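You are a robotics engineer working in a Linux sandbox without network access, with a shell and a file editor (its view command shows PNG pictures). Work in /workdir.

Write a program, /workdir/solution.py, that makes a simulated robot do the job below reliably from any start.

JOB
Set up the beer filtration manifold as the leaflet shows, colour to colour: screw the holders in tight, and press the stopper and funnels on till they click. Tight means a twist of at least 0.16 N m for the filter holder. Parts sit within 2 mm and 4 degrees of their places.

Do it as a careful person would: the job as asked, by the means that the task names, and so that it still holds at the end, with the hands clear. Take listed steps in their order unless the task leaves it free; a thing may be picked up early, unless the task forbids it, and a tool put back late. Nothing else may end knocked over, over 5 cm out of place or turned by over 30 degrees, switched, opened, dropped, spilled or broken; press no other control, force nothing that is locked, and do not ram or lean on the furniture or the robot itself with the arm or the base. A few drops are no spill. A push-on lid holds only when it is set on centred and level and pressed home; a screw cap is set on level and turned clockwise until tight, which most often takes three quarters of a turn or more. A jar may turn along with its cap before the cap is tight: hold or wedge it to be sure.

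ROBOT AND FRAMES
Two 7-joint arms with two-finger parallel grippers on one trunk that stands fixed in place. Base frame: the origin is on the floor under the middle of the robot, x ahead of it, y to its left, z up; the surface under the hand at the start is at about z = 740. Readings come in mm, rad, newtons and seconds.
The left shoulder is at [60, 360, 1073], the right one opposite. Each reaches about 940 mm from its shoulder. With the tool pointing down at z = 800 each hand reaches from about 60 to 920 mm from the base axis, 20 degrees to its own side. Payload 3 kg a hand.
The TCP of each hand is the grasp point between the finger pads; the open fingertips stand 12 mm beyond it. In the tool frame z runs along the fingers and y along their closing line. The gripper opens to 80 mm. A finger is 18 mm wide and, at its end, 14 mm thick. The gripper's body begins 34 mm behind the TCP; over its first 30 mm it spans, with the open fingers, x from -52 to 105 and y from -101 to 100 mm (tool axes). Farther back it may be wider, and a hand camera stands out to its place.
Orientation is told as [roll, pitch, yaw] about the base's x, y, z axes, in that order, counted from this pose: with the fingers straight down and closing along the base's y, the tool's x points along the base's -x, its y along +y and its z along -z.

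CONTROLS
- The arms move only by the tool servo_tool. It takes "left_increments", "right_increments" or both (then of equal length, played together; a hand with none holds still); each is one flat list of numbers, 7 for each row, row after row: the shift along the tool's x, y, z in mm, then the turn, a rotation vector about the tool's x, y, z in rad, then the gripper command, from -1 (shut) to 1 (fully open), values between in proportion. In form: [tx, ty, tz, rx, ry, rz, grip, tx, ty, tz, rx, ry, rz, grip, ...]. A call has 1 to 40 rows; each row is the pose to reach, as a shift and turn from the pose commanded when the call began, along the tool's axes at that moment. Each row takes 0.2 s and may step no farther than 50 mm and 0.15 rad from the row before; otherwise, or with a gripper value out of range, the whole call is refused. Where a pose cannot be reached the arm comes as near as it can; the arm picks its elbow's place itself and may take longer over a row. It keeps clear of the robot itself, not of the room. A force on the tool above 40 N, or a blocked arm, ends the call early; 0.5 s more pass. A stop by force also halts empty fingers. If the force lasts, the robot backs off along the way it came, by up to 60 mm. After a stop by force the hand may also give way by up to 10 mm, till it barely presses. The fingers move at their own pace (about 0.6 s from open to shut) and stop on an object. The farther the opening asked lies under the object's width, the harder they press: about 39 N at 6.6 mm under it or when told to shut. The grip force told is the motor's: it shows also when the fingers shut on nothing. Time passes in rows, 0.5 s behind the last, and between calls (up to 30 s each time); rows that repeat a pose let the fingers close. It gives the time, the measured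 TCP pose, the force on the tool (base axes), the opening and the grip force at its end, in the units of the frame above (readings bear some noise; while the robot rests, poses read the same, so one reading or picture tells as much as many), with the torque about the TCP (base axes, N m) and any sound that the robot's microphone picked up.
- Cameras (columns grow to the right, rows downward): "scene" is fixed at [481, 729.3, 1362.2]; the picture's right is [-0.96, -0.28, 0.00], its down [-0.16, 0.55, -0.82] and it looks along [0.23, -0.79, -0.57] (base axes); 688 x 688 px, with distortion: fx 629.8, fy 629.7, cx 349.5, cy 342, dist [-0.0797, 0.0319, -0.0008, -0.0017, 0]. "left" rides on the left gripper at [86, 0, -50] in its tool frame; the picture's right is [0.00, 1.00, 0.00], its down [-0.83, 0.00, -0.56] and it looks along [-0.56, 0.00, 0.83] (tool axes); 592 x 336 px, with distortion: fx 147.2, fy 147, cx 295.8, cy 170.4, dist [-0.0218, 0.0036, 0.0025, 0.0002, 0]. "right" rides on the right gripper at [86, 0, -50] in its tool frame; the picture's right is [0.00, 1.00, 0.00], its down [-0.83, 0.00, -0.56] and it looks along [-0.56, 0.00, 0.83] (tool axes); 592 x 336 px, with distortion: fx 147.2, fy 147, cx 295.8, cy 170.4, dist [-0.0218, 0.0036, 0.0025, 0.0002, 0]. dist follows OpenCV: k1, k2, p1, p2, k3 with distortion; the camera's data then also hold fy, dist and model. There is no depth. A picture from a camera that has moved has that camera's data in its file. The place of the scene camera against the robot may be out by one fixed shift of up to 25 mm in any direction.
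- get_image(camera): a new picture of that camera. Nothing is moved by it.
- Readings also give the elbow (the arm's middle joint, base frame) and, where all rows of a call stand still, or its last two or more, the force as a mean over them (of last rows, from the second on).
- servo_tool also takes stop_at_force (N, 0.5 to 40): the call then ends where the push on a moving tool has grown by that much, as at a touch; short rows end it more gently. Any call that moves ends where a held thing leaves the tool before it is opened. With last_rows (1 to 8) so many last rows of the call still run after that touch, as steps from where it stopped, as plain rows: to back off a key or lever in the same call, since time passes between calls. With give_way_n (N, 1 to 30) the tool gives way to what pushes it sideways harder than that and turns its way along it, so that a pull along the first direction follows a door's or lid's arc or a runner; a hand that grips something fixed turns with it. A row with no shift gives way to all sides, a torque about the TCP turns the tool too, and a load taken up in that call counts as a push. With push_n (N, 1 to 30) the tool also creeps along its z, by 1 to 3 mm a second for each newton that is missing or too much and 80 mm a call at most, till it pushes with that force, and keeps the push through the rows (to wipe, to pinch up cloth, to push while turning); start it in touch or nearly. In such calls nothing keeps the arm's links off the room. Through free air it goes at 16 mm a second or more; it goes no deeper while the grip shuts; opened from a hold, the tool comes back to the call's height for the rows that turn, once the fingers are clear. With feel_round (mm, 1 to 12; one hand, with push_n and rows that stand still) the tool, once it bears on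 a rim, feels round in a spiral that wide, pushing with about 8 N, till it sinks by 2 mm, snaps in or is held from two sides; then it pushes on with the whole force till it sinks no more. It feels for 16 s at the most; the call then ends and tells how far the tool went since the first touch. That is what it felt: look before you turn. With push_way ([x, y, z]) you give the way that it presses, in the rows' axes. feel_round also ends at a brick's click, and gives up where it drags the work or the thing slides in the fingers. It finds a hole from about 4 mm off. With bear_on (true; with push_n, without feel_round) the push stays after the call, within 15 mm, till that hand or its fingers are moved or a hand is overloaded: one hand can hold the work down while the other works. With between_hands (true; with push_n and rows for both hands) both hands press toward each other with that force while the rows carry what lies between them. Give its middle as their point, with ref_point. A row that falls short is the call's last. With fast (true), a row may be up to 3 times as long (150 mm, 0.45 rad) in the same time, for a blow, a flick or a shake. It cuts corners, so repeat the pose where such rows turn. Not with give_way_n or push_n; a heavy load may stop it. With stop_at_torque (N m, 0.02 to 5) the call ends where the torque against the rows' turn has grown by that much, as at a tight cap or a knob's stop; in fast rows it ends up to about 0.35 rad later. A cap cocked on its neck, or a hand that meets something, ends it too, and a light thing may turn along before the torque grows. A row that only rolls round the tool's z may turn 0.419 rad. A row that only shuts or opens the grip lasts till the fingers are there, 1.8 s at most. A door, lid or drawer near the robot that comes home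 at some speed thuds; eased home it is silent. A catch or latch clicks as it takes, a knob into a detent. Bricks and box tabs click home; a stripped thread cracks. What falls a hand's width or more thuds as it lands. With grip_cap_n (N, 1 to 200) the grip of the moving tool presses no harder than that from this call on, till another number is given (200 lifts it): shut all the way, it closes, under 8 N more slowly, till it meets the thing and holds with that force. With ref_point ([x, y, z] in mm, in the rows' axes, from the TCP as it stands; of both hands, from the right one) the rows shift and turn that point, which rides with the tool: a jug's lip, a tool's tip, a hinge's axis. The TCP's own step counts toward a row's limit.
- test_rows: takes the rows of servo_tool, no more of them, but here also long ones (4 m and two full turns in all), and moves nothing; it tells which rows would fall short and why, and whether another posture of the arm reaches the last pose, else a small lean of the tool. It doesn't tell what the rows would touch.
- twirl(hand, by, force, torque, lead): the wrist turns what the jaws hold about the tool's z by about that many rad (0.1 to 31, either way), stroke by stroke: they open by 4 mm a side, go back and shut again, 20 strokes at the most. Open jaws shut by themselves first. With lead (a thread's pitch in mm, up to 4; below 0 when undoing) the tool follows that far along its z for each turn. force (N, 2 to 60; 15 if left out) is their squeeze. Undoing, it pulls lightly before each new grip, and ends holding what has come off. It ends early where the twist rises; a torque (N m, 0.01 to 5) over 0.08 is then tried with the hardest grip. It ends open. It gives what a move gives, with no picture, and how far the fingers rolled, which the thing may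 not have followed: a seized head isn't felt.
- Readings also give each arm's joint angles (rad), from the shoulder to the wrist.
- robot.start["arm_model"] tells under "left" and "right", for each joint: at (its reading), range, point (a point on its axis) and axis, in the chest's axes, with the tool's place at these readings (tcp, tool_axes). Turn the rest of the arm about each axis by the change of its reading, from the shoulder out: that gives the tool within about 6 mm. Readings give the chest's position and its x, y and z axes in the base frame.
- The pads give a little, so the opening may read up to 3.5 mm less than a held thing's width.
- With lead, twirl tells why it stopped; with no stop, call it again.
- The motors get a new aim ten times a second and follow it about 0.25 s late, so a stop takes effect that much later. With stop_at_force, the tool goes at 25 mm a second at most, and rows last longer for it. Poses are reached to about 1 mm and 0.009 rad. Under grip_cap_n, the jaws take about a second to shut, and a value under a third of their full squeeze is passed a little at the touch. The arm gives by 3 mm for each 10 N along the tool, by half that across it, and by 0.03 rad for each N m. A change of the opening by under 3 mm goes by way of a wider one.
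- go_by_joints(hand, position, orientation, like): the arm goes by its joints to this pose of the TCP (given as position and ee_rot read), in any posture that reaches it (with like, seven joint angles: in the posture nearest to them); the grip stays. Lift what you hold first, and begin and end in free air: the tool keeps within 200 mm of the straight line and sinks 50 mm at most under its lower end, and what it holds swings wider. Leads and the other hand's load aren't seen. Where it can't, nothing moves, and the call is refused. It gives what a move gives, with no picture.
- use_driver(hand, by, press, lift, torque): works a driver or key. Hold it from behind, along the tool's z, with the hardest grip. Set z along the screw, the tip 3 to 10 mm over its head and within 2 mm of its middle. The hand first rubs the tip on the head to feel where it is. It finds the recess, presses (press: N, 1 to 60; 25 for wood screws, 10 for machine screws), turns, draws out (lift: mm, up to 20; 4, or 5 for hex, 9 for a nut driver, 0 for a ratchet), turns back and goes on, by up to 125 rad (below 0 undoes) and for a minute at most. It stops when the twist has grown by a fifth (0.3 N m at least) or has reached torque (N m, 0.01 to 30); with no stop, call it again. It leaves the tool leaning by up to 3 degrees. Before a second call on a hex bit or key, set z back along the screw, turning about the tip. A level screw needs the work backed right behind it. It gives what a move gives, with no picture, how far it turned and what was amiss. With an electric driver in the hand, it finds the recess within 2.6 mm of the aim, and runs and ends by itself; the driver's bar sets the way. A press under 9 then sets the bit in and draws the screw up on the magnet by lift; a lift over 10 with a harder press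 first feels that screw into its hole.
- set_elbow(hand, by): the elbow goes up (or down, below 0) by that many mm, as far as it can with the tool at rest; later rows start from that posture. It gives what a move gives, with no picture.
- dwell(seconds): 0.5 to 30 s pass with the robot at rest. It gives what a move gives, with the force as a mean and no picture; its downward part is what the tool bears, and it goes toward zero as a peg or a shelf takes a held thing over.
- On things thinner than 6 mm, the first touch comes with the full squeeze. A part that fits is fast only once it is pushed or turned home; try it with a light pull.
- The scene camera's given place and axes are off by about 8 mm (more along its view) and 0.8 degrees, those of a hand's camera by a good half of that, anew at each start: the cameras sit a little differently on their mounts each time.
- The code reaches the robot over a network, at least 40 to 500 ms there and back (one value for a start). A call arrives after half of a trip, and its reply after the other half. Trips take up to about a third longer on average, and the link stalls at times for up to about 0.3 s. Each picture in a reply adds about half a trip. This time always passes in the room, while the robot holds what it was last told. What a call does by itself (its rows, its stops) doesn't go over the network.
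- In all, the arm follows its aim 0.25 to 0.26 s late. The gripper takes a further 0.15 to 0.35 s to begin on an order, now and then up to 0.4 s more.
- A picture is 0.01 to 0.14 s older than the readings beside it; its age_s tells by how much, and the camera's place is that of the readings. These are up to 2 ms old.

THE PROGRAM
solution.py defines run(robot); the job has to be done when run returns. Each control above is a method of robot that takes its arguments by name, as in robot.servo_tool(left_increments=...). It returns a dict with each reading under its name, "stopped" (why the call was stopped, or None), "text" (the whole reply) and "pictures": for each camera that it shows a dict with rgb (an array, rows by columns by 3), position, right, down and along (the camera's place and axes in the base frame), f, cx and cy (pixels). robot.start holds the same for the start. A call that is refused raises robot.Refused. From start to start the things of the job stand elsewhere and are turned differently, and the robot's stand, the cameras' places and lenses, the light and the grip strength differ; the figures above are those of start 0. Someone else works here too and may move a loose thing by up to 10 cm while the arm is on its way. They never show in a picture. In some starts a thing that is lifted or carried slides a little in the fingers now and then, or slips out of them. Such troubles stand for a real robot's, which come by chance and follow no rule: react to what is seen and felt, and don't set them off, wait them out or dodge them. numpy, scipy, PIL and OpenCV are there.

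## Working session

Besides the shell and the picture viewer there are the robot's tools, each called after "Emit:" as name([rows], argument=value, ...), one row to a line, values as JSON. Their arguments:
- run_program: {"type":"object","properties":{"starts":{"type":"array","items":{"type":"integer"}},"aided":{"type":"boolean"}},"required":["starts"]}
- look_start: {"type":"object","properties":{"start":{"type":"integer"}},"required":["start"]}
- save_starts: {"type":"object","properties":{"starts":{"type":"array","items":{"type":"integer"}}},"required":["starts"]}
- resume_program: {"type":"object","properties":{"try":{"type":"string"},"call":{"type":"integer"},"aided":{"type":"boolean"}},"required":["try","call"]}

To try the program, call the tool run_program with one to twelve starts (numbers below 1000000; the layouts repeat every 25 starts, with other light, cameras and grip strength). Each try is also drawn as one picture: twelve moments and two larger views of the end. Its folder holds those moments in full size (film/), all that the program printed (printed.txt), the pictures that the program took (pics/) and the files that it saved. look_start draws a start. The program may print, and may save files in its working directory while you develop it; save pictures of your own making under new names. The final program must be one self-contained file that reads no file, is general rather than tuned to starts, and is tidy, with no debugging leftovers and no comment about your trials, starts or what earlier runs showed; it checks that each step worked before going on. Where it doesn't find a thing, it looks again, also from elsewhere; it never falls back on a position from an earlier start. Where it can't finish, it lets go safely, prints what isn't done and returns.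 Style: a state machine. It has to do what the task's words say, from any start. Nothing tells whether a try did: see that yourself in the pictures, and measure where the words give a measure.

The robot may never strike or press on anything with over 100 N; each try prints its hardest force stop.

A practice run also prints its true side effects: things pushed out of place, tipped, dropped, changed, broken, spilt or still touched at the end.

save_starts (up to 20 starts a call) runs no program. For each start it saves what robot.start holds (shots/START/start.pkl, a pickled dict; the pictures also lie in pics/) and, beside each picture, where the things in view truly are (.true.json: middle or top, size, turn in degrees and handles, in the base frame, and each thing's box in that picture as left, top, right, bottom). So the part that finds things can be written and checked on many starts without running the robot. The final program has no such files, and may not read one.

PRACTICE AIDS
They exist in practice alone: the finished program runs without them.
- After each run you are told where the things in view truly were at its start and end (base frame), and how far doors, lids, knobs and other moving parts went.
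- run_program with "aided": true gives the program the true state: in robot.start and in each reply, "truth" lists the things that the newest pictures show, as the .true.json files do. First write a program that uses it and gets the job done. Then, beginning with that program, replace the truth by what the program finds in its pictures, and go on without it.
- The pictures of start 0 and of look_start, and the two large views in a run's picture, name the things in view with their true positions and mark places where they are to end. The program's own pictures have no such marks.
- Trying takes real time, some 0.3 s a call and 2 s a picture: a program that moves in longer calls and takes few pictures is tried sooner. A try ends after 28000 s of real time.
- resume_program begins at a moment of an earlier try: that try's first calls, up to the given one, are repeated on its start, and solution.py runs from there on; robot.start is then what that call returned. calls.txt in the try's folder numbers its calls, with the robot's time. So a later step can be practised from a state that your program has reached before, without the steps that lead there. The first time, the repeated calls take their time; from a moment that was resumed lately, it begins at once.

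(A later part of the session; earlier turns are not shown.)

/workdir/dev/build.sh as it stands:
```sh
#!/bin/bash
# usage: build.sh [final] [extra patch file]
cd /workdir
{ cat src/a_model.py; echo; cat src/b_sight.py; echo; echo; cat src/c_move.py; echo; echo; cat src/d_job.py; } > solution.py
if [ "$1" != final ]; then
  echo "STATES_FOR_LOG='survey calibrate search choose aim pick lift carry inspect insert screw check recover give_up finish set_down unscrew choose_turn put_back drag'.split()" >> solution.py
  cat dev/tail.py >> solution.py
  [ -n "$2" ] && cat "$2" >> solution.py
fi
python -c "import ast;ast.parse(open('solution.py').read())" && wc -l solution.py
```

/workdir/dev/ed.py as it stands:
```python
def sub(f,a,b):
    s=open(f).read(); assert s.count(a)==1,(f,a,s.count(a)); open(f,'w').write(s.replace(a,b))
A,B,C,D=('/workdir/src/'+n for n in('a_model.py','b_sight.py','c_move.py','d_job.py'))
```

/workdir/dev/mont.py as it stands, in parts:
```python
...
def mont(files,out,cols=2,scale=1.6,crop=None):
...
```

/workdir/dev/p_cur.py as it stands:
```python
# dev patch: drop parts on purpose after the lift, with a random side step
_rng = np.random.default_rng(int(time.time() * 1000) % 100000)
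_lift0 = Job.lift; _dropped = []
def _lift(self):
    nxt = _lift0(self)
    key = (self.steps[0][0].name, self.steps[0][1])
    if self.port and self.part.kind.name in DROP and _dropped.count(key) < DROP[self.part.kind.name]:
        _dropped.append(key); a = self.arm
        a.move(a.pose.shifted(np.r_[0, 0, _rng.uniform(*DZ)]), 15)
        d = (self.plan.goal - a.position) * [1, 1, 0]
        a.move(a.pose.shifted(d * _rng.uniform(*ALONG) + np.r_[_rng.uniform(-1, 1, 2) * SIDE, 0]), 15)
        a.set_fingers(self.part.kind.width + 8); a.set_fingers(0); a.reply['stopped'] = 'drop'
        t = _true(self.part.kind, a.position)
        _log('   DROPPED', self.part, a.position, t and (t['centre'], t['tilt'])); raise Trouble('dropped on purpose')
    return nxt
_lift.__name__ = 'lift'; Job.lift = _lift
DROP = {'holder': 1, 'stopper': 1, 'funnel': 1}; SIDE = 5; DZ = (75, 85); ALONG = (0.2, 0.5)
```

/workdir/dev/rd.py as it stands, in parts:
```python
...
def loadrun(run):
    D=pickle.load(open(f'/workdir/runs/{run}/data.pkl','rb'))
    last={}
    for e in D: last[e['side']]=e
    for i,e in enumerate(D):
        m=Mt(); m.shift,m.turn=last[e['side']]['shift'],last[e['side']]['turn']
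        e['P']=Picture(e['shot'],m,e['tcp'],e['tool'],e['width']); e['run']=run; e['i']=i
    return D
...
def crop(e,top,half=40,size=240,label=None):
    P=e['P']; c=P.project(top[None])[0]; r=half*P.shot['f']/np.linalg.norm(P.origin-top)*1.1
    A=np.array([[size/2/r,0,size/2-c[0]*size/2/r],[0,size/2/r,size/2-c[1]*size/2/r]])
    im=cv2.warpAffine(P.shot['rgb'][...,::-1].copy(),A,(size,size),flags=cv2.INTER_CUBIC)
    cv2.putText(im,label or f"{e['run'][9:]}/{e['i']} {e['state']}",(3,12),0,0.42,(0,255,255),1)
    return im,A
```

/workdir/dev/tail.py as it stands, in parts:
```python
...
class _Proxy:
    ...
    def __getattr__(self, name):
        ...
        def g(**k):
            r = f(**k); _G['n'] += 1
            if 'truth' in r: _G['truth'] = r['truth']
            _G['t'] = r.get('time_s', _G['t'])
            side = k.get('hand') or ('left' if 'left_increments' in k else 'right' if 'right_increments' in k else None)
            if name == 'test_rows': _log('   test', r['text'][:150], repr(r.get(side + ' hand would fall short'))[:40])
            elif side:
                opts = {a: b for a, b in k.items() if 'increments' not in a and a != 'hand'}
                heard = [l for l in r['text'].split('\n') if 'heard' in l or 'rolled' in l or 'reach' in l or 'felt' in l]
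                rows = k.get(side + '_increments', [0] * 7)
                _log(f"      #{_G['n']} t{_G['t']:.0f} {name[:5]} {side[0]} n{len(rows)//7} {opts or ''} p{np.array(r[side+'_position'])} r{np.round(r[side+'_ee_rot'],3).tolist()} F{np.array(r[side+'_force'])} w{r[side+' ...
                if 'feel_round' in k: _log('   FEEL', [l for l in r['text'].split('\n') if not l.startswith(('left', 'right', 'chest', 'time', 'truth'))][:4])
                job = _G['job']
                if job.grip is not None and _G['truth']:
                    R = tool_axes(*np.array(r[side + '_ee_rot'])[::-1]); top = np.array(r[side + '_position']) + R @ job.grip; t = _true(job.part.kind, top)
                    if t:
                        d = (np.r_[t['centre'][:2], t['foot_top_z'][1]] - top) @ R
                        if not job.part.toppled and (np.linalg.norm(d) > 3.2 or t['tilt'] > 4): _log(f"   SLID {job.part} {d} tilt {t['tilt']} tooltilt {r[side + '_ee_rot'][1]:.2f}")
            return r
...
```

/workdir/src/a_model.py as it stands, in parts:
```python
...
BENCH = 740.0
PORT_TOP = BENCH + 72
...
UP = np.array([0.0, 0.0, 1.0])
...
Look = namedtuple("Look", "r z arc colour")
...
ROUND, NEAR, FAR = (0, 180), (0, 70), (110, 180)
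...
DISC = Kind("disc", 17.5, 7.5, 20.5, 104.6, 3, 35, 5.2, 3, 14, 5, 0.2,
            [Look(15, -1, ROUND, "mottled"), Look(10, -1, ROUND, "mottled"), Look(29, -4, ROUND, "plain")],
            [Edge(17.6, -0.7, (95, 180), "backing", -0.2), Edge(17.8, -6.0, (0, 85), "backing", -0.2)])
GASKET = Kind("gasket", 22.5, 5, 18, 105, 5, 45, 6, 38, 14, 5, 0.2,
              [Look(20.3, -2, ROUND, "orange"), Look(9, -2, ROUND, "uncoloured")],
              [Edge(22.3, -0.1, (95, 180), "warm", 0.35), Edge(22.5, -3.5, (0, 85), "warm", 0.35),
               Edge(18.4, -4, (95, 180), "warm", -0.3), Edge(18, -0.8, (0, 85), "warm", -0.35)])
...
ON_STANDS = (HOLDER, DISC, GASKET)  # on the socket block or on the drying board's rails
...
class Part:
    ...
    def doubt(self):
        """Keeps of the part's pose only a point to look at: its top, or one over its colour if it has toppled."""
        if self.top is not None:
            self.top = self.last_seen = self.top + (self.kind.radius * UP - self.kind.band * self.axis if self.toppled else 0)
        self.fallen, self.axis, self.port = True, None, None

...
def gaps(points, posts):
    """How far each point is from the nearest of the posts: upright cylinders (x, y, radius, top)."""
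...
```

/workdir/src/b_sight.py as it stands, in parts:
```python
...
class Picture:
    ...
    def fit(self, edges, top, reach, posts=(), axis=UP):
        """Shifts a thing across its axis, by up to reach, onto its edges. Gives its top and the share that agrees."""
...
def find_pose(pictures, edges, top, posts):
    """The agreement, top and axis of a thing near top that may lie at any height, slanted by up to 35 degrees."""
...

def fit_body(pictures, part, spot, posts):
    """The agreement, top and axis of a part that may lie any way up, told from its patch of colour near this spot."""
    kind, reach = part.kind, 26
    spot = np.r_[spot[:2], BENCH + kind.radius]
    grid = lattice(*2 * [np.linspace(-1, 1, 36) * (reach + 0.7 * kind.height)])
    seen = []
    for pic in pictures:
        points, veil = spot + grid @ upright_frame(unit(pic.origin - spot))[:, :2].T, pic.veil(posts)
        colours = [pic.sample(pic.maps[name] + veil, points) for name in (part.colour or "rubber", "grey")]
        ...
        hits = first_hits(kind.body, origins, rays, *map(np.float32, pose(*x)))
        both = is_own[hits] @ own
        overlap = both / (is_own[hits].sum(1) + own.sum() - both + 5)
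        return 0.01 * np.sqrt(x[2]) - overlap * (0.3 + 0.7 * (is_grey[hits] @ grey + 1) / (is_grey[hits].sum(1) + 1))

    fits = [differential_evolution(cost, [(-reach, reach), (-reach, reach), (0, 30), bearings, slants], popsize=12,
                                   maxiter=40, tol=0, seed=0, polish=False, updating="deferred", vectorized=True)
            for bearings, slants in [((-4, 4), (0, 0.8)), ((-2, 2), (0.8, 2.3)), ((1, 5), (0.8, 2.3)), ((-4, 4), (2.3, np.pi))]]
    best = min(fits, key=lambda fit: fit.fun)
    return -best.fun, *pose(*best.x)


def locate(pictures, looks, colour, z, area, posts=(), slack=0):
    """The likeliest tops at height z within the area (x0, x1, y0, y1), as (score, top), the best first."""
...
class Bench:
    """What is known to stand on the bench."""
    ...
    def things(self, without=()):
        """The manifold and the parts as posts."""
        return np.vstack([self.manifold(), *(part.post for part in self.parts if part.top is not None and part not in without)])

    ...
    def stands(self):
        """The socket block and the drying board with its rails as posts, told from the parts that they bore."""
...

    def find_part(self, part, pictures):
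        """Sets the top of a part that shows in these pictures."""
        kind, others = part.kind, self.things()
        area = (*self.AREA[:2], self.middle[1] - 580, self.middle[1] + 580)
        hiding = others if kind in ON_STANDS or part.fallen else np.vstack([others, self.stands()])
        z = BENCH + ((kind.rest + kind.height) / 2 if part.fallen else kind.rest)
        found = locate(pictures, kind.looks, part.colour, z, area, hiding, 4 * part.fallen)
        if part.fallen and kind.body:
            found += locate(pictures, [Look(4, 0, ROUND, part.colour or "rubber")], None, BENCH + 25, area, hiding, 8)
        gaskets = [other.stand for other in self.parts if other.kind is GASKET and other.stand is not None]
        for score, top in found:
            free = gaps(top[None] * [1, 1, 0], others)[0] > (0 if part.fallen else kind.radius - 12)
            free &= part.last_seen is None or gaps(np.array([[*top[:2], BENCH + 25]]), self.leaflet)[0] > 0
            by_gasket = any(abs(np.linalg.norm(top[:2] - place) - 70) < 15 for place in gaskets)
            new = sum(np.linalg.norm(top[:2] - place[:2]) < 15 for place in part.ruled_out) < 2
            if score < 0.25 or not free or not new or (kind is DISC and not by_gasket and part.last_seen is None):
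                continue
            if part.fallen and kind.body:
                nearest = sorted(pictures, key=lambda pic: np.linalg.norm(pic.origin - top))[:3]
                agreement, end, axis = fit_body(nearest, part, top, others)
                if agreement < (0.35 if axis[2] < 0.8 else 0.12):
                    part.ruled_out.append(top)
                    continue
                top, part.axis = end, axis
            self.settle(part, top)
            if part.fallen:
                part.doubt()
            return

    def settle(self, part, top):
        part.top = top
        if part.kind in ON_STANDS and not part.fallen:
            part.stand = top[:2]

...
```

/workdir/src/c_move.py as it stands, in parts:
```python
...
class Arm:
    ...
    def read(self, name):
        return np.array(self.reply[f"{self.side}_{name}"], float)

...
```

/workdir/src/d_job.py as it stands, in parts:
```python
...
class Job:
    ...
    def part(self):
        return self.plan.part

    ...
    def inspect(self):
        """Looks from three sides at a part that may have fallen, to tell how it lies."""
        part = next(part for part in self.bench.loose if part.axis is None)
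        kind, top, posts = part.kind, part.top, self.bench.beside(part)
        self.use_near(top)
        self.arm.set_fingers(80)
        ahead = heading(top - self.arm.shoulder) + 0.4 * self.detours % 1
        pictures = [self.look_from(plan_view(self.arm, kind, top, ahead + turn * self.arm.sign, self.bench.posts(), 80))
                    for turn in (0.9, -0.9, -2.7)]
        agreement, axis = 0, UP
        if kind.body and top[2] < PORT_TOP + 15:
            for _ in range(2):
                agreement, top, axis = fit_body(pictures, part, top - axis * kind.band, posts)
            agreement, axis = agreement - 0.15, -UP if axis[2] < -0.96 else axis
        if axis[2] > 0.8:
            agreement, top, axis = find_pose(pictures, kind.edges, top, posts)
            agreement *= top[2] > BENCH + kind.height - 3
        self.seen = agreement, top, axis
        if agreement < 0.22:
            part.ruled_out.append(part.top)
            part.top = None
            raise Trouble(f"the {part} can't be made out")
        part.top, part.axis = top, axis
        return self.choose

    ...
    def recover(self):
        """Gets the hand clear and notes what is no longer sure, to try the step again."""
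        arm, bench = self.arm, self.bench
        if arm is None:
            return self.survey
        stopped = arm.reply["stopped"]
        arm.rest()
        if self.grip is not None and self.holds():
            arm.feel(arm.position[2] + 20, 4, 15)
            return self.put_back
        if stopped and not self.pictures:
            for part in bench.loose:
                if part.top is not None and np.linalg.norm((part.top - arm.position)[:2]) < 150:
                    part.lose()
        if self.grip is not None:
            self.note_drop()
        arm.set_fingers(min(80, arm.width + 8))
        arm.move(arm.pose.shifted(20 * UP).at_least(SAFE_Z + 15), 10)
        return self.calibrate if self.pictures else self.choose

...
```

```bash
cat /tmp/bash_jobs.1000/793b75a540db/stdout | cut -c5-140 | sed 's/_start/ /'
```

```text
start1 | holder | 90 | 3 | 0.72 tilt 87 cd [ 0.47 -0.72  0.2 ] | 0.73 tilt 88 cd [ 0.21 -0.7   0.14] | 16.3s
start1 | stopper | 0 | 6 | 0.78 tilt 1 cd [0.79 0.31 0.14] | 0.77 tilt 0 cd [-0.38  0.63  0.01] | 15.4s
start1 | funnel | 91 | 2 | 0.65 tilt 89 cd [ 0.49 -0.81  0.56] | 0.67 tilt 90 cd [ 1.25 -1.11 -0.09] | 16.7s
start2 | holder | 59 | 2 | 0.62 tilt 59 cd [0.94 0.24 1.33] | 0.63 tilt 59 cd [ 0.89 -0.07  1.3 ] | 16.7s
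start2 | stopper | 0 | 4 | 0.75 tilt 0 cd [-0.23  0.84  0.03] | 0.72 tilt 0 cd [-1.29  0.31  0.02] | 15.6s
start2 | funnel | 0 | 3 | 0.13 tilt 45 cd [-33.56  20.7    8.39] | 0.11 tilt 56 cd [-40.47   2.71   5.9 ] | 15.5s
start3 | holder | 90 | 3 | 0.53 tilt 90 cd [-0.9   0.27  0.04] | 0.53 tilt 90 cd [ 0.24 -0.58  0.04] | 15.4s
start3 | holder | 180 | 5 | 0.77 tilt 180 cd [ 0.54 -0.24  0.08] | 0.72 tilt 179 cd [ 0.72 -0.13  0.54] | 15.0s
start3 | stopper | 0 | 5 | 0.77 tilt 1 cd [-0.49 -0.8   0.14] | 0.77 tilt 0 cd [-0.89 -0.69  0.07] | 14.0s
start3 | funnel | 0 | 3 | 0.09 tilt 50 cd [38.7  -7.08  7.62] | 0.09 tilt 46 cd [39.61 -5.08  8.26] | 15.2s
start3 | funnel | 91 | 3 | 0.28 tilt 22 cd [-101.2    63.08   19.77] | 0.28 tilt 22 cd [-105.01   61.6    19.6 ] | 12.7s
start4 | holder | 31 | 1 | 0.63 tilt 27 cd [-0.14  1.34 -0.32] | 0.64 tilt 26 cd [-1.1   1.2  -2.18] | 17.5s
start4 | holder | 0 | 3 | 0.37 tilt 14 cd [-74.91 -81.31   2.36] | 0.35 tilt 11 cd [-75.11 -79.72   1.84] | 12.3s
start4 | stopper | 70 | 5 | 0.84 tilt 73 cd [-0.05  0.82  0.58] | 0.83 tilt 73 cd [-0.2   1.34  0.64] | 17.4s
start4 | funnel | 91 | 3 | 0.78 tilt 88 cd [-0.55  1.31  1.56] | 0.79 tilt 87 cd [-0.51  0.58  1.88] | 14.7s
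start4 | funnel | 91 | 5 | 0.75 tilt 90 cd [ 0.62 -0.83  0.25] | 0.79 tilt 89 cd [ 0.85 -0.45  0.72] | 13.7s
start6 | holder | 0 | 1 | 0.52 tilt 4 cd [-0.14 -1.11 -1.12] | 0.53 tilt 1 cd [-0.56 -0.09 -0.13] | 16.7s
start6 | stopper | 0 | 2 | 0.86 tilt 0 cd [0.61 0.08 0.12] | 0.86 tilt 1 cd [1.7  0.45 0.13] | 17.8s
start6 | funnel | 91 | 3 | 0.84 tilt 88 cd [ 0.49 -0.17  1.39] | 0.83 tilt 88 cd [ 0.68 -0.46  1.23] | 15.3s
start6 | funnel | 114 | 4 | 0.78 tilt 113 cd [-1.56 -1.13 -0.38] | 0.80 tilt 113 cd [-0.21 -1.27 -0.31] | 20.1s
start7 | holder | 0 | 1 | 0.35 tilt 1 cd [ 0.83 -0.34 -0.91] | 0.36 tilt 1 cd [ 0.91 -0.07 -1.24] | 18.5s
start7 | holder | 27 | 6 | 0.20 tilt 145 cd [ 22.86   9.28 -57.19] | 0.21 tilt 148 cd [ 24.75  10.47 -57.46] | 14.8s
start7 | stopper | 0 | 2 | 0.85 tilt 0 cd [-0.35  0.03  0.12] | 0.85 tilt 2 cd [ 0.81 -0.13  0.36] | 14.2s
start7 | funnel | 0 | 3 | 0.18 tilt 0 cd [ 0.83 -0.07  0.16] | 0.21 tilt 0 cd [ 0.13 -0.08  0.2 ] | 15.5s
start11 | holder | 180 | 4 | 0.72 tilt 180 cd [-0.44  0.49  0.07] | 0.72 tilt 180 cd [-0.06 -0.4   0.15] | 14.4s
start11 | holder | 180 | 5 | 0.43 tilt 178 cd [0.6  0.23 0.87] | 0.46 tilt 177 cd [0.41 0.05 1.1 ] | 14.8s
start11 | stopper | 0 | 2 | 0.76 tilt 0 cd [ 0.95 -0.57  0.11] | 0.77 tilt 1 cd [0.06 0.83 0.1 ] | 15.4s
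start11 | funnel | 0 | 2 | 0.18 tilt 1 cd [-0.36 -0.15  0.31] | 0.10 tilt 41 cd [-37.51  -2.32   8.81] | 15.2s
start11 | funnel | 0 | 3 | 0.23 tilt 0 cd [0.39 0.21 0.05] | 0.27 tilt 0 cd [0.36 0.35 0.14] | 14.0s
start12 | holder | 0 | 2 | 0.42 tilt 8 cd [-88.38 -81.58 -22.48] | 0.42 tilt 12 cd [-88.99 -82.84 -21.92] | 11.3s
start12 | holder | 180 | 6 | 0.59 tilt 180 cd [-0.12  0.59  0.09] | 0.52 tilt 180 cd [-0.18  0.4   0.08] | 18.4s
start12 | stopper | 70 | 1 | 0.82 tilt 75 cd [-0.33  0.16  0.77] | 0.81 tilt 70 cd [ 0.09 -0.93  0.55] | 16.9s
start12 | funnel | 91 | 3 | 0.74 tilt 89 cd [0.16 1.62 1.04] | 0.65 tilt 90 cd [-0.22  0.68  0.22] | 13.4s
start12 | funnel | 91 | 5 | 0.82 tilt 89 cd [-1.08 -1.13  0.79] | 0.79 tilt 88 cd [ 0.36 -0.43  1.04] | 13.8s
start14 | holder | 90 | 3 | 0.56 tilt 95 cd [-2.86 -0.48  1.46] | 0.54 tilt 94 cd [-2.54 -0.47  1.22] | 14.9s
start14 | stopper | 90 | 3 | 0.87 tilt 82 cd [ 0.87 -0.89  0.03] | 0.86 tilt 83 cd [ 0.91 -0.77  0.02] | 15.0s
start14 | funnel | 91 | 4 | 0.86 tilt 88 cd [0.4  0.43 1.24] | 0.87 tilt 89 cd [0.18 1.28 0.7 ] | 15.3s
start15 | holder | 90 | 3 | 0.73 tilt 88 cd [ 0.04 -0.88  0.19] | 0.71 tilt 87 cd [ 0.74 -1.97  0.23] | 15.9s
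start15 | holder | 90 | 6 | 0.66 tilt 91 cd [-1.01  0.8   0.52] | 0.59 tilt 90 cd [-0.87  0.53  0.03] | 13.8s
start15 | stopper | 0 | 6 | 0.76 tilt 2 cd [ 0.7  -0.14  0.46] | 0.77 tilt 0 cd [-0.28  0.19  0.02] | 14.0s
start16 | holder | 0 | 2 | 0.36 tilt 2 cd [-0.6  -0.15  0.51] | 0.39 tilt 2 cd [-0.01  0.28  0.4 ] | 14.8s
start16 | holder | 0 | 1 | 0.41 tilt 2 cd [ 0.67  0.34 -0.96] | 0.40 tilt 4 cd [-0.93 -0.98 -2.05] | 16.9s
start16 | stopper | 0 | 6 | 0.82 tilt 1 cd [0.45 0.25 0.31] | 0.80 tilt 1 cd [0.33 0.76 0.15] | 15.7s
start16 | funnel | 91 | 4 | 0.87 tilt 91 cd [ 0.17 -1.09 -0.19] | 0.85 tilt 89 cd [ 0.89 -0.66  0.89] | 15.8s
start16 | funnel | 112 | 3 | 0.70 tilt 111 cd [-1.17 -0.9   0.03] | 0.69 tilt 110 cd [ 0.3  -0.99 -0.83] | 19.0s
start18 | holder | 59 | 3 | 0.64 tilt 58 cd [-1.29 -0.08  1.35] | 0.63 tilt 59 cd [-0.84  0.14  1.24] | 16.7s
start18 | holder | 90 | 4 | 0.63 tilt 90 cd [-0.89  0.03  0.06] | 0.65 tilt 89 cd [-1.6   0.36  0.16] | 15.2s
start18 | stopper | 70 | 4 | 0.72 tilt 71 cd [ 0.09 -1.15  0.43] | 0.72 tilt 71 cd [-0.01 -0.7   0.5 ] | 15.3s
start18 | funnel | 3 | 5 | 0.14 tilt 56 cd [ 51.31 -77.86   4.1 ] | 0.19 tilt 91 cd [ 34.15  -9.29 -13.47] | 14.6s
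start18 | funnel | 0 | 3 | 0.19 tilt 0 cd [0.69 0.2  0.09] | 0.24 tilt 1 cd [0.27 0.46 0.3 ] | 13.8s
funnel | 91 | 5 | 0.34 tilt 99 cd [  2.44 -13.08   4.56] | 0.75 tilt 89 cd [-0.08 -1.16  0.63] | 14.8s
funnel | 91 | 6 | 0.10 tilt 158 cd [-79.07 -29.88  18.08] | 0.29 tilt 102 cd [-19.77  -1.6    6.32] | 14.9s
```

```bash
cd /workdir/dev; python - <<'E'
from ed import *
sub(B,'def fit_body(pictures, part, spot, posts):','def fit_body(pictures, part, spot, posts, passes=3):')
sub(B,'''    best = min(fits, key=lambda fit: fit.fun)
    return''','''    best = min(fits, key=lambda fit: fit.fun)
    if passes > 1 and np.linalg.norm(best.x[:2]) > reach / 2:
        return fit_body(pictures, part, spot[:2] + best.x[:2], posts, passes - 1)
    return''')
s=open(B).read()
i=s.index('    def find_part('); j=s.index('    def settle(')
s=s[:i]+'''    def find_part(self, part, pictures):
        """Sets the top of a part that shows in these pictures."""
        kind, others = part.kind, self.things()
        area = (*self.AREA[:2], self.middle[1] - 580, self.middle[1] + 580)
        hiding = others if kind in ON_STANDS or part.fallen else np.vstack([others, self.stands()])
        z = BENCH + ((kind.rest + kind.height) / 2 if part.fallen else kind.rest)
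        upright = locate(pictures, kind.looks, part.colour, z, area, hiding, 4 * part.fallen)
        if part.fallen and kind.body:
            patches = locate(pictures, [Look(4, 0, ROUND, part.colour or "rubber")], None, BENCH + 25, area, hiding, 8)
            for _, spot in patches:
                if self.could_be(part, spot, others):
                    nearest = sorted(pictures, key=lambda pic: np.linalg.norm(pic.origin - spot))[:3]
                    agreement, top, axis = fit_body(nearest, part, spot, others)
                    if agreement > 0.35 and self.could_be(part, top - kind.band * axis, others):
                        part.top, part.axis = top, axis
                        return part.doubt()
        for score, top in upright:
            if score > 0.25 and self.could_be(part, top, others):
                return self.settle(part, top)

    def could_be(self, part, spot, others):
        """Whether the part may be at this spot, for all that is known."""
        foot = np.array([[*spot[:2], BENCH]])
        if gaps(foot, others)[0] < (0 if part.fallen else part.kind.radius - 12):
            return False
        if part.last_seen is not None:
            strikes = sum(np.linalg.norm(spot[:2] - place[:2]) < 15 for place in part.ruled_out)
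            return strikes < 2 and gaps(foot + 25 * UP, self.leaflet)[0] > 0
        gaskets = [other.stand for other in self.parts if other.kind is GASKET and other.stand is not None]
        return part.kind is not DISC or any(abs(np.linalg.norm(spot[:2] - place) - 70) < 15 for place in gaskets)

'''+s[j:]
open(B,'w').write(s)
sub(D,'''        agreement, axis = 0, UP
        if kind.body and top[2] < PORT_TOP + 15:
            for _ in range(2):
                agreement, top, axis = fit_body(pictures, part, top - axis * kind.band, posts)
            agreement, axis = agreement - 0.15, -UP if axis[2] < -0.96 else axis
        if axis[2] > 0.8:
            agreement, top, axis = find_pose(pictures, kind.edges, top, posts)
            agreement *= top[2] > BENCH + kind.height - 3
        self.seen = agreement, top, axis
        if agreement < 0.22:
''','''        agreement, end, axis = fit_body(pictures, part, top, posts) if kind.body and top[2] < PORT_TOP + 15 else (0, top, UP)
        if agreement > 0.4 and axis[2] < 0.8:
            top, axis = end, -UP if axis[2] < -0.96 else axis
        else:
            agreement, top, axis = find_pose(pictures, kind.edges, end if agreement > 0.3 else top, posts)
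            agreement *= top[2] > BENCH + kind.height - 3
        self.seen = agreement, top, axis
        if agreement < 0.22:
''')
sub(D,'            return self.put_back\n','            return self.carry if self.detours < 2 else self.put_back\n')
E
grep -n "ruled_out\|last_seen" ../src/*.py; ./build.sh dev dev/p_cur.py
```

```text
../src/a_model.py:85:        self.last_seen = self.stand = None
../src/a_model.py:87:        self.ruled_out = []
../src/a_model.py:97:            self.last_seen, self.top = self.top, None
../src/a_model.py:102:            self.top = self.last_seen = self.top + (self.kind.radius * UP - self.kind.band * self.axis if self.toppled else 0)
../src/b_sight.py:377:        if part.last_seen is not None:
../src/b_sight.py:378:            strikes = sum(np.linalg.norm(spot[:2] - place[:2]) < 15 for place in part.ruled_out)
../src/d_job.py:157:        near = next((part.last_seen[:2] for part in missing if part.last_seen is not None), self.bench.middle)
../src/d_job.py:192:            part.ruled_out.append(part.top)
../src/d_job.py:284:            part.ruled_out.append(part.top)
../src/d_job.py:429:        part.last_seen = spot
1502 solution.py
```

```bash
cd /workdir/dev; python - <<'E'
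from ed import *
sub(B,'''                        return part.doubt()
''','''                        return part.doubt()
                    part.ruled_out.append(spot)
''')
E
cat > sum.sh <<'E'
#!/bin/bash
# short summary of the troubles in a run
for f in /workdir/runs/$1_start*/log.txt; do echo "== $f"; awk '
/^\[inspect\]/{insp=1} /^\[(aim|pick|choose|check)\]/{insp=0} /^\[choose_turn\]/{turn=1} /^\[choose\]/{turn=0}
/DROPPED|!!|Traceback|Error|FEEL/{print} insp&&/seen/{print} turn&&/plan/{print} /^\[(finish|give_up|put_back|unscrew|drag)/{print} /   test/&&!/every row/{n++} END{print "failed tests", n}' $f | grep -v "on purpose" | cut -c1-${2:-190}; done
E
chmod +x sum.sh; ./build.sh dev dev/p_cur.py
```

```text
1503 solution.py
```

Emit:
run_program(starts=[3,4,5], aided=true)

```text
start 3: the program ran to its end; ended at 424 s after 196 calls; force stops 0; side effects: filt holder blue on the floor; picture: runs/024_start3/film.png
truly, at the start (base frame, mm): sintered disc middle [738.0, -247.0, 757.0], turned -123.0 degrees; gasket ring middle [679.0, -209.0, 755.0], turned -123.0 degrees; funnel lid middle [313.0, -51.0, 752.0], turned 147.0 degrees; sintered disc middle [692.0, -318.0, 757.0], turned -123.0 degrees; gasket ring middle [633.0, -280.0, 755.0], turned -123.0 degrees; funnel lid middle [464.0, -264.0, 752.0], turned -163.0 degrees; filter holder middle [662.0, 343.0, 769.0], turned -106.0 degrees; filter funnel middle [459.0, 360.0, 779.0], turned 19.0 degrees; filter holder middle [637.0, 257.0, 769.0], turned -106.0 degrees; filter funnel middle [623.0, -52.0, 779.0], turned -55.0 degrees; rubber stopper middle [668.0, 151.0, 755.0], turned -21.0 degrees; drying board middle [685.0, -264.0, 746.0], turned -123.0 degrees; socket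 block middle [650.0, 300.0, 752.0], turned -106.0 degrees
truly, at the end (base frame, mm): sintered disc middle [738.0, -247.0, 757.0], turned -123.0 degrees; gasket ring middle [679.0, -209.0, 755.0], turned -123.0 degrees; funnel lid middle [313.0, -51.0, 752.0], turned 147.0 degrees; sintered disc middle [692.0, -318.0, 757.0], turned -123.0 degrees; gasket ring middle [633.0, -280.0, 755.0], turned -123.0 degrees; funnel lid middle [464.0, -264.0, 752.0], turned -163.0 degrees; filter holder middle [56.0, 1181.0, 23.0], turned -109.0 degrees; filter funnel middle [409.0, 364.0, 779.0], turned 12.0 degrees; filter holder middle [637.0, 257.0, 769.0], turned -106.0 degrees; filter funnel middle [623.0, -52.0, 779.0], turned -55.0 degrees; rubber stopper middle [668.0, 151.0, 755.0], turned -21.0 degrees; air filter middle [415.0, 645.0, 769.0], turned -90.0 degrees; hose plug middle [356.0, -658.0, 748.0], turned 0.0 degrees; air filter middle [415.0, 700.0, 769.0], turned -90.0 degrees; stirrer motor middle [530.0, 670.0, 778.0], turned -90.0 degrees; hose plug middle [416.0, -698.0, 748.0], turned 0.0 degrees
lift: dropped on purpose
inspect: the blue holder can't be made out
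inspect: the blue holder can't be made out
not found: blue holder
Not done: holder at the blue port, holder at the red port, stopper at the black port, disc at the blue port, disc at the red port, gasket at the blue port, gasket at the red port, funnel at the blue port, funnel at the red port, lid at the blue port, lid at the red port

start 4: the program ran to its end; ended at 510 s after 214 calls; force stops 0; side effects: none; picture: runs/024_start4/film.png
truly, at the start (base frame, mm): sintered disc middle [715.0, -195.0, 757.0], turned -82.0 degrees; gasket ring middle [646.0, -205.0, 755.0], turned -82.0 degrees; funnel lid middle [522.0, -104.0, 752.0], turned 71.0 degrees; sintered disc middle [727.0, -279.0, 757.0], turned -82.0 degrees; gasket ring middle [658.0, -288.0, 755.0], turned -82.0 degrees; funnel lid middle [406.0, -165.0, 752.0], turned -112.0 degrees; filter holder middle [559.0, 302.0, 769.0], turned -122.0 degrees; filter funnel middle [673.0, 127.0, 779.0], turned -4.0 degrees; filter holder middle [511.0, 226.0, 769.0], turned -122.0 degrees; filter funnel middle [476.0, 12.0, 779.0], turned 7.0 degrees; rubber stopper middle [444.0, -62.0, 755.0], turned -104.0 degrees; socket block middle [535.0, 264.0, 752.0], turned -122.0 degrees; drying board middle [687.0, -242.0, 746.0], turned -82.0 degrees
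truly, at the end (base frame, mm): sintered disc middle [715.0, -195.0, 757.0], turned -82.0 degrees; gasket ring middle [646.0, -205.0, 755.0], turned -82.0 degrees; funnel lid middle [522.0, -104.0, 752.0], turned 71.0 degrees; sintered disc middle [727.0, -279.0, 757.0], turned -82.0 degrees; gasket ring middle [658.0, -288.0, 755.0], turned -82.0 degrees; funnel lid middle [406.0, -165.0, 752.0], turned -112.0 degrees; filter holder middle [610.0, 185.0, 817.0], turned -117.0 degrees; filter funnel middle [673.0, 127.0, 779.0], turned -4.0 degrees; filter holder middle [563.0, 183.0, 763.0], turned -17.0 degrees; filter funnel middle [476.0, 12.0, 779.0], turned 7.0 degrees; rubber stopper middle [444.0, -62.0, 755.0], turned -104.0 degrees; hose plug middle [406.0, -608.0, 748.0], turned 0.0 degrees; hose plug middle [466.0, -648.0, 748.0], turned 0.0 degrees; air filter middle [465.0, 695.0, 769.0], turned -90.0 degrees; air filter middle [465.0, 750.0, 769.0], turned -90.0 degrees; stirrer motor middle [580.0, 720.0, 778.0], turned -90.0 degrees
lift: dropped on purpose
lift: dropped on purpose
not found: red holder
Not done: holder at the red port, stopper at the black port, disc at the blue port, disc at the red port, gasket at the blue port, gasket at the red port, funnel at the blue port, funnel at the red port, lid at the blue port, lid at the red port

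start 5: the program ran to its end; ended at 1570 s after 667 calls; force stops 0; side effects: filt funnel blue on the floor; picture: runs/024_start5/film.png
truly, at the start (base frame, mm): sintered disc middle [714.0, -211.0, 757.0], turned -81.0 degrees; gasket ring middle [645.0, -223.0, 755.0], turned -81.0 degrees; funnel lid middle [468.0, -163.0, 752.0], turned 121.0 degrees; sintered disc middle [727.0, -294.0, 757.0], turned -81.0 degrees; gasket ring middle [658.0, -305.0, 755.0], turned -81.0 degrees; funnel lid middle [521.0, -289.0, 752.0], turned -25.0 degrees; filter holder middle [549.0, 390.0, 769.0], turned -84.0 degrees; filter funnel middle [566.0, 28.0, 779.0], turned -155.0 degrees; filter holder middle [557.0, 300.0, 769.0], turned -84.0 degrees; filter funnel middle [721.0, 4.0, 779.0], turned -161.0 degrees; rubber stopper middle [406.0, 226.0, 755.0], turned -157.0 degrees; socket block middle [553.0, 345.0, 752.0], turned -84.0 degrees; drying board middle [686.0, -258.0, 746.0], turned -81.0 degrees; manifold leaflet middle [922.0, -30.0, 873.0], turned -90.0 degrees; air filter middle [465.0, 645.0, 769.0], turned -90.0 degrees; stirrer motor middle [580.0, 670.0, 778.0], turned -90.0 degrees
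truly, at the end (base frame, mm): sintered disc middle [610.0, -55.0, 841.0], turned -71.0 degrees; gasket ring middle [610.0, -55.0, 843.0], turned -72.0 degrees; funnel lid middle [468.0, -163.0, 752.0], turned 121.0 degrees; sintered disc middle [610.0, 135.0, 841.0], turned -62.0 degrees; gasket ring middle [609.0, 135.0, 843.0], turned -62.0 degrees; funnel lid middle [521.0, -289.0, 752.0], turned -25.0 degrees; filter holder middle [610.0, 135.0, 817.0], turned 136.0 degrees; filter holder middle [610.0, -55.0, 817.0], turned 94.0 degrees; filter funnel middle [721.0, 4.0, 779.0], turned -161.0 degrees; rubber stopper middle [610.0, 40.0, 813.0], turned -139.0 degrees; air filter middle [465.0, 645.0, 769.0], turned -90.0 degrees; hose plug middle [406.0, -658.0, 748.0], turned 0.0 degrees; air filter middle [465.0, 700.0, 769.0], turned -90.0 degrees; hose plug middle [466.0, -698.0, 748.0], turned 0.0 degrees; stirrer motor middle [580.0, 670.0, 778.0], turned -90.0 degrees; spacer sleeve middle [465.0, 745.0, 762.0], turned -90.0 degrees
lift: dropped on purpose
lift: dropped on purpose
carry: the left arm can't get to its place
lift: dropped on purpose
lift: dropped on purpose
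not found: blue funnel
Not done: gasket at the blue port, funnel at the blue port, funnel at the red port, lid at the blue port, lid at the red port
```

```bash
cd /workdir; dev/sum.sh 024; grep -B8 -m1 "can't get" runs/024_start5/log.txt | cut -c1-330; cat > dev/g1.py <<'E'
from rd import *
D=loadrun(sys.argv[1]); c=np.array(eval(sys.argv[2])); n=int(sys.argv[3])
ims=[crop(e,c,70,200)[0] for e in D[-n:]]
mont(ims,'a.png',6,1)
E
cd dev; python g1.py 024_start4 "[563,183,763.]" 12
```

```text
== /workdir/runs/024_start3/log.txt
   DROPPED blue holder [625.8 273.1 902.2] ([637.0, 257.0, 769.0], 0)
   !! Trouble the blue holder can't be made out
   seen blue holder 0.15 at [417.1 332.3 802.8] [[-0.12, -0.05, 0.99]] true-d [219.9 -75.3] top-d -10.8 tilt 0 [637.0, 257.0, 769.0] cd [-217.1   76.5   11. ]
   !! Trouble the blue holder can't be made out
   seen blue holder 0.00 at [427.5 394.2 765.6] [[0.24, 0.35, 0.9]] true-d [ 209.5 -137.2] top-d 26.4 tilt 0 [637.0, 257.0, 769.0] cd [-215.1  129.1  -24.2]
   !! Stuck not found: blue holder
[give_up] t421 #195 blue holder blue right
failed tests 
== /workdir/runs/024_start4/log.txt
   DROPPED blue holder [573.4 274.9 901.9] ([574.0, 275.0, 787.0], 0)
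   seen blue holder 0.61 at [574.1 274.6 810.4] [[0.0, 0.0, 1.0]] true-d [-0.1  0.4] top-d -0.4 tilt 0 [574.0, 275.0, 787.0] cd [ 0.1 -0.4  0.4]
   DROPPED red holder [540.4 146.9 902.6] ([563.0, 183.0, 763.0], 90)
   !! Stuck not found: red holder
[give_up] t498 #213 red holder red right
failed tests 
== /workdir/runs/024_start5/log.txt
   DROPPED blue holder [577.9 265.7 903.9] ([557.0, 301.0, 769.0], 0)
   seen blue holder 0.69 at [699.6 319.2 764.1] [[0.59, -0.81, 0.04]] true-d [-13.6  18.8] top-d 30.9 tilt 90 [686.0, 338.0, 763.0] cd [ 0.1 -0.2  0.3]
   plan blue holder left c34.7 pick [692.7 328.8 766. ] y-0.94 t0.93 place [442.7 100.4 774.3] y-0.31 t-0.60
   seen blue holder 0.81 at [445.5  99.8 786.2] [[0.1, 0.0, 1.0]] true-d [-0.5  0.2] top-d -0.2 tilt 0 [445.0, 100.0, 763.0] cd [-1.8 -0.2  0.4]
   FEEL ['the left tool went since the first touch: [0.6, -0.4, -9.2]', 'stopped in row 2 (left hand): it sank and bears again, or is held from two sides; the commanded pose is now the measu
   DROPPED red holder [580.3 163.6 898.5] ([610.0, 135.0, 817.0], 0)
   seen red holder 0.78 at [362.5 342.8 740.1] [[-0.0, -0.0, -1.0]] true-d [0.5 0.2] top-d 45.9 tilt 180 [363.0, 343.0, 763.0] cd [-0.5 -0.2  0.1]
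   plan red holder left c26.9 pick [365.5 343.2 764.7] y0.16 t0.84 place [408.8  99.7 769.8] y0.00 t-0.53
   seen red holder 0.66 at [402.5 128.1 774.4] [[0.73, 0.43, 0.53]] true-d [-17.5 -11.1] top-d 25.6 tilt 59 [385.0, 117.0, 761.0] cd [0.7 1.1 1.3]
   plan red holder left c20.4 pick [393.2 122.6 770. ] y0.54 t0.52 place [408.  100.3 774.5] y-0.31 t-0.50
   !! Trouble the left arm can't get to its place
[put_back] t710 #291 red holder  left
   seen red holder 0.61 at [402.3 127.2 774.2] [[0.76, 0.39, 0.52]] true-d [-18.3 -10.2] top-d 25.8 tilt 59 [384.0, 117.0, 760.0] cd [0.8 1.2 2.3]
   plan red holder left c25.9 pick [392.7 122.2 769.9] y-2.66 t-0.53 place [411.5 -51.4 774.5] y-0.63 t0.50
   seen red holder 0.81 at [410.8 -49.1 786.3] [[0.0, 0.0, 1.0]] true-d [0.2 0.1] top-d -0.3 tilt 0 [411.0, -49.0, 763.0] cd [-0.2 -0.1  0.3]
   DROPPED stopper [476.6 155.  882.3] ([476.0, 155.0, 755.0], 0)
   seen stopper 0.88 at [476.2 154.7 769.4] [[0.0, 0.0, 1.0]] true-d [-0.2  0.3] top-d 0.6 tilt 0 [476.0, 155.0, 755.0] cd [ 0.2 -0.3 -0.6]
   DROPPED blue funnel [585.8  71.5 921.9] ([721.0, 4.0, 779.0], 0)
   !! Stuck not found: blue funnel
[give_up] t1566 #666 blue funnel blue right
failed tests 20
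      #282 t695 servo l n10  p[393.5 122.7 884.6] r[0.002, 0.522, 0.533] F[ 0.6  0.2 -1.2] w45.5  
      #283 t699 servo l n15  p[407.2 100.6 885.2] r[0.002, -0.496, -0.314] F[-0.4  0.1 -2.2] w45.5  
      #284 t700 servo l n7  p[407.6 100.6 880. ] r[0.0, -0.496, -0.312] F[-0.3  0.  -1. ] w45.5  ['left hand out of reach, approached as far as the arm can: row 2 (row 2: joint 7 at its end (1 is at the shoulder); short by 5.0 mm and 0.0 rad)']
      #285 t701 servo l n7  p[407.3 100.1 871.6] r[0.0, -0.495, -0.314] F[ 0.3 -0.4 -1.9] w45.5  ['left hand out of reach, approached as far as the arm can: row 3 (row 3: joint 3, 7 at its end (1 is at the shoulder); short by 9.0 mm and 0.0 rad)']
      #286 t702 servo l n6  p[408.4  99.7 867.4] r[0.012, -0.487, -0.319] F[ 0.7  0.6 -1. ] w45.5  ['left hand out of reach, approached as far as the arm can: row 2 (row 2: joint 3, 7 at its end (1 is at the shoulder); short by 5.0 mm and 0.0 rad)']
      #287 t704 servo l n6  p[407.3 100.3 865.8] r[0.012, -0.488, -0.318] F[ 0.2  0.9 -1.4] w45.5  ['left hand out of reach, approached as far as the arm can: row 2 (row 2: joint 3, 7 at its end (1 is at the shoulder); short by 5.0 mm and 0.017 rad)']
      #288 t705 servo l n6  p[408.2  98.9 861.4] r[0.012, -0.48, -0.32] F[-0.7  0.3 -0.8] w45.5  ['left hand out of reach, approached as far as the arm can: row 3 (row 3: joint 3, 7 at its end (1 is at the shoulder); short by 9.0 mm and 0.017 rad)']
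      #289 t706 servo l n6  p[408.3  98.6 858.1] r[0.023, -0.48, -0.325] F[ 0.1 -0.6 -1.9] w45.5  ['left hand out of reach, approached as far as the arm can: row 3 (row 3: joint 3, 7 at its end (1 is at the shoulder); short by 8.0 mm and 0.017 rad)']
   !! Trouble the left arm can't get to its place
```

View /workdir/dev/a.png

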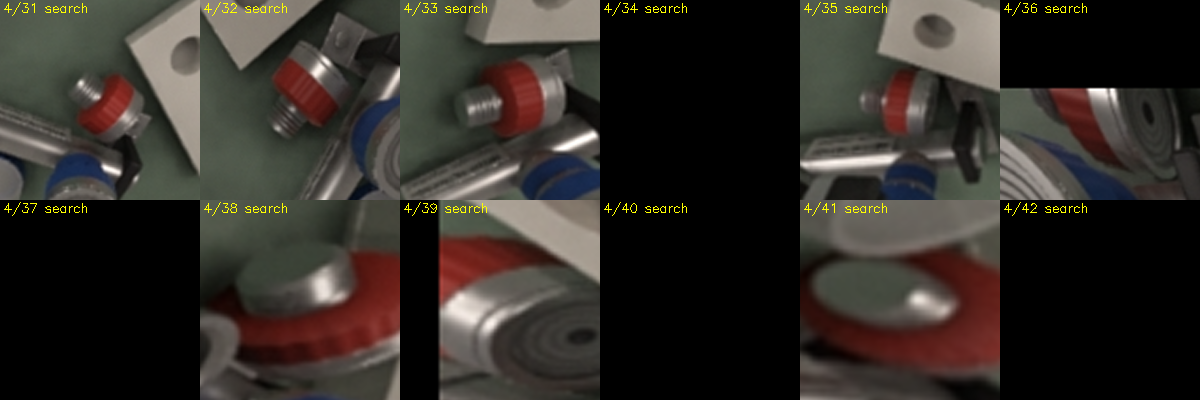

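```bash
cd /workdir/dev; cat >> rd.py <<'E'
def benchof(e):
    B=Bench(); B.middle,B.bearing=e['middle'],e['bearing']
    for p,(k,c,top,port),(fallen,axis,stand,last) in zip(B.parts,e['tops'],e['flags']):
        p.top,p.port,p.fallen,p.axis,p.stand,p.last_seen=top,port,fallen,axis,stand,last
    return B
E
cat > g3.py <<'E'
from rd import *
D=loadrun('024_start4'); B=benchof(D[31]); p=[p for p in B.parts if p.top is None][0]
others=B.things(); area=(*B.AREA[:2],B.middle[1]-580,B.middle[1]+580)
for n in (33,34,36):
    P=[e['P'] for e in D[31:n]]
    for s,spot in locate(P,[Look(4,0,ROUND,p.colour)],None,BENCH+25,area,others,8):
        ok=B.could_be(p,spot,others); print(n,round(s,2),spot,ok,gaps(spot[None]*[1,1,0]+BENCH*UP,others), ok and fit_body(sorted(P,key=lambda pic: np.linalg.norm(pic.origin - spot))[:3],p,spot,others))
E
OMP_NUM_THREADS=1 OPENBLAS_NUM_THREADS=1 bash -c "time python g3.py"
```

```text
33 0.82 [488.    46.02 765.  ] True [30.] (np.float64(0.48936931552291807), array([476.79,  28.59, 786.47]), array([-0.03,  0.01,  1.  ]))
33 0.82 [544.   186.02 765.  ] True [16.52] (np.float64(0.7497187168241252), array([568.71, 207.83, 766.82]), array([0.21, 0.97, 0.14]))
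34 0.83 [544.   186.02 765.  ] True [16.52] (np.float64(0.7106094705643577), array([568.66, 207.8 , 766.99]), array([0.2 , 0.97, 0.15]))
34 0.69 [476.    46.02 765.  ] True [30.] (np.float64(0.3614760647616337), array([475.28,  28.42, 786.36]), array([0.  , 0.01, 1.  ]))
34 0.21 [512.    38.02 765.  ] True [30.] (np.float64(0.3786088092848873), array([476.91,  29.59, 786.62]), array([-0.05,  0.03,  1.  ]))
36 0.88 [548.   186.02 765.  ] True [13.07] (np.float64(0.7577159893357404), array([568.64, 207.67, 767.09]), array([0.23, 0.96, 0.15]))
36 0.73 [476.    50.02 765.  ] True [30.] (np.float64(0.3747526938588615), array([478.4 ,  28.67, 786.39]), array([-0.02,  0.03,  1.  ]))
36 0.69 [836.    90.02 765.  ] True [30.] (np.float64(0.19251503353772578), array([847.15, 108.67, 783.49]), array([-0.55,  0.33,  0.77]))
36 0.35 [444.    30.02 765.  ] True [30.] (np.float64(0.36578100111063594), array([476.91,  28.72, 786.42]), array([-0.03, -0.01,  1.  ]))
36 0.23 [580.   166.02 765.  ] True [12.48] (np.float64(0.7668593230056671), array([569.13, 207.74, 766.99]), array([0.23, 0.96, 0.15]))
36 0.21 [508.    30.02 765.  ] True [30.] (np.float64(0.3868982211391583), array([469.86,  24.72, 786.2 ]), array([-0.01,  0.01,  1.  ]))
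real	2m33.048s
user	2m16.633s
sys	0m7.867s
```

```bash
cd /workdir/dev; python - <<'E'
from ed import *
sub(B,'''        foot = np.array([[*spot[:2], BENCH]])
        if gaps(foot, others)[0] < (0 if part.fallen else part.kind.radius - 12):
''','''        foot = np.array([[*spot[:2], BENCH]])
        if gaps(foot, others)[0] < part.kind.radius - 12 and not (part.fallen and gaps(foot + 10 * UP, others)[0] > -5):
''')
sub('tail.py',''' {heard or ''}")''',''' {heard or ''} {np.round(r[side+'_joint angles'],1).tolist() if len(rows)>70 else ''}")''')
E
./build.sh dev
```

```text
1486 solution.py
```

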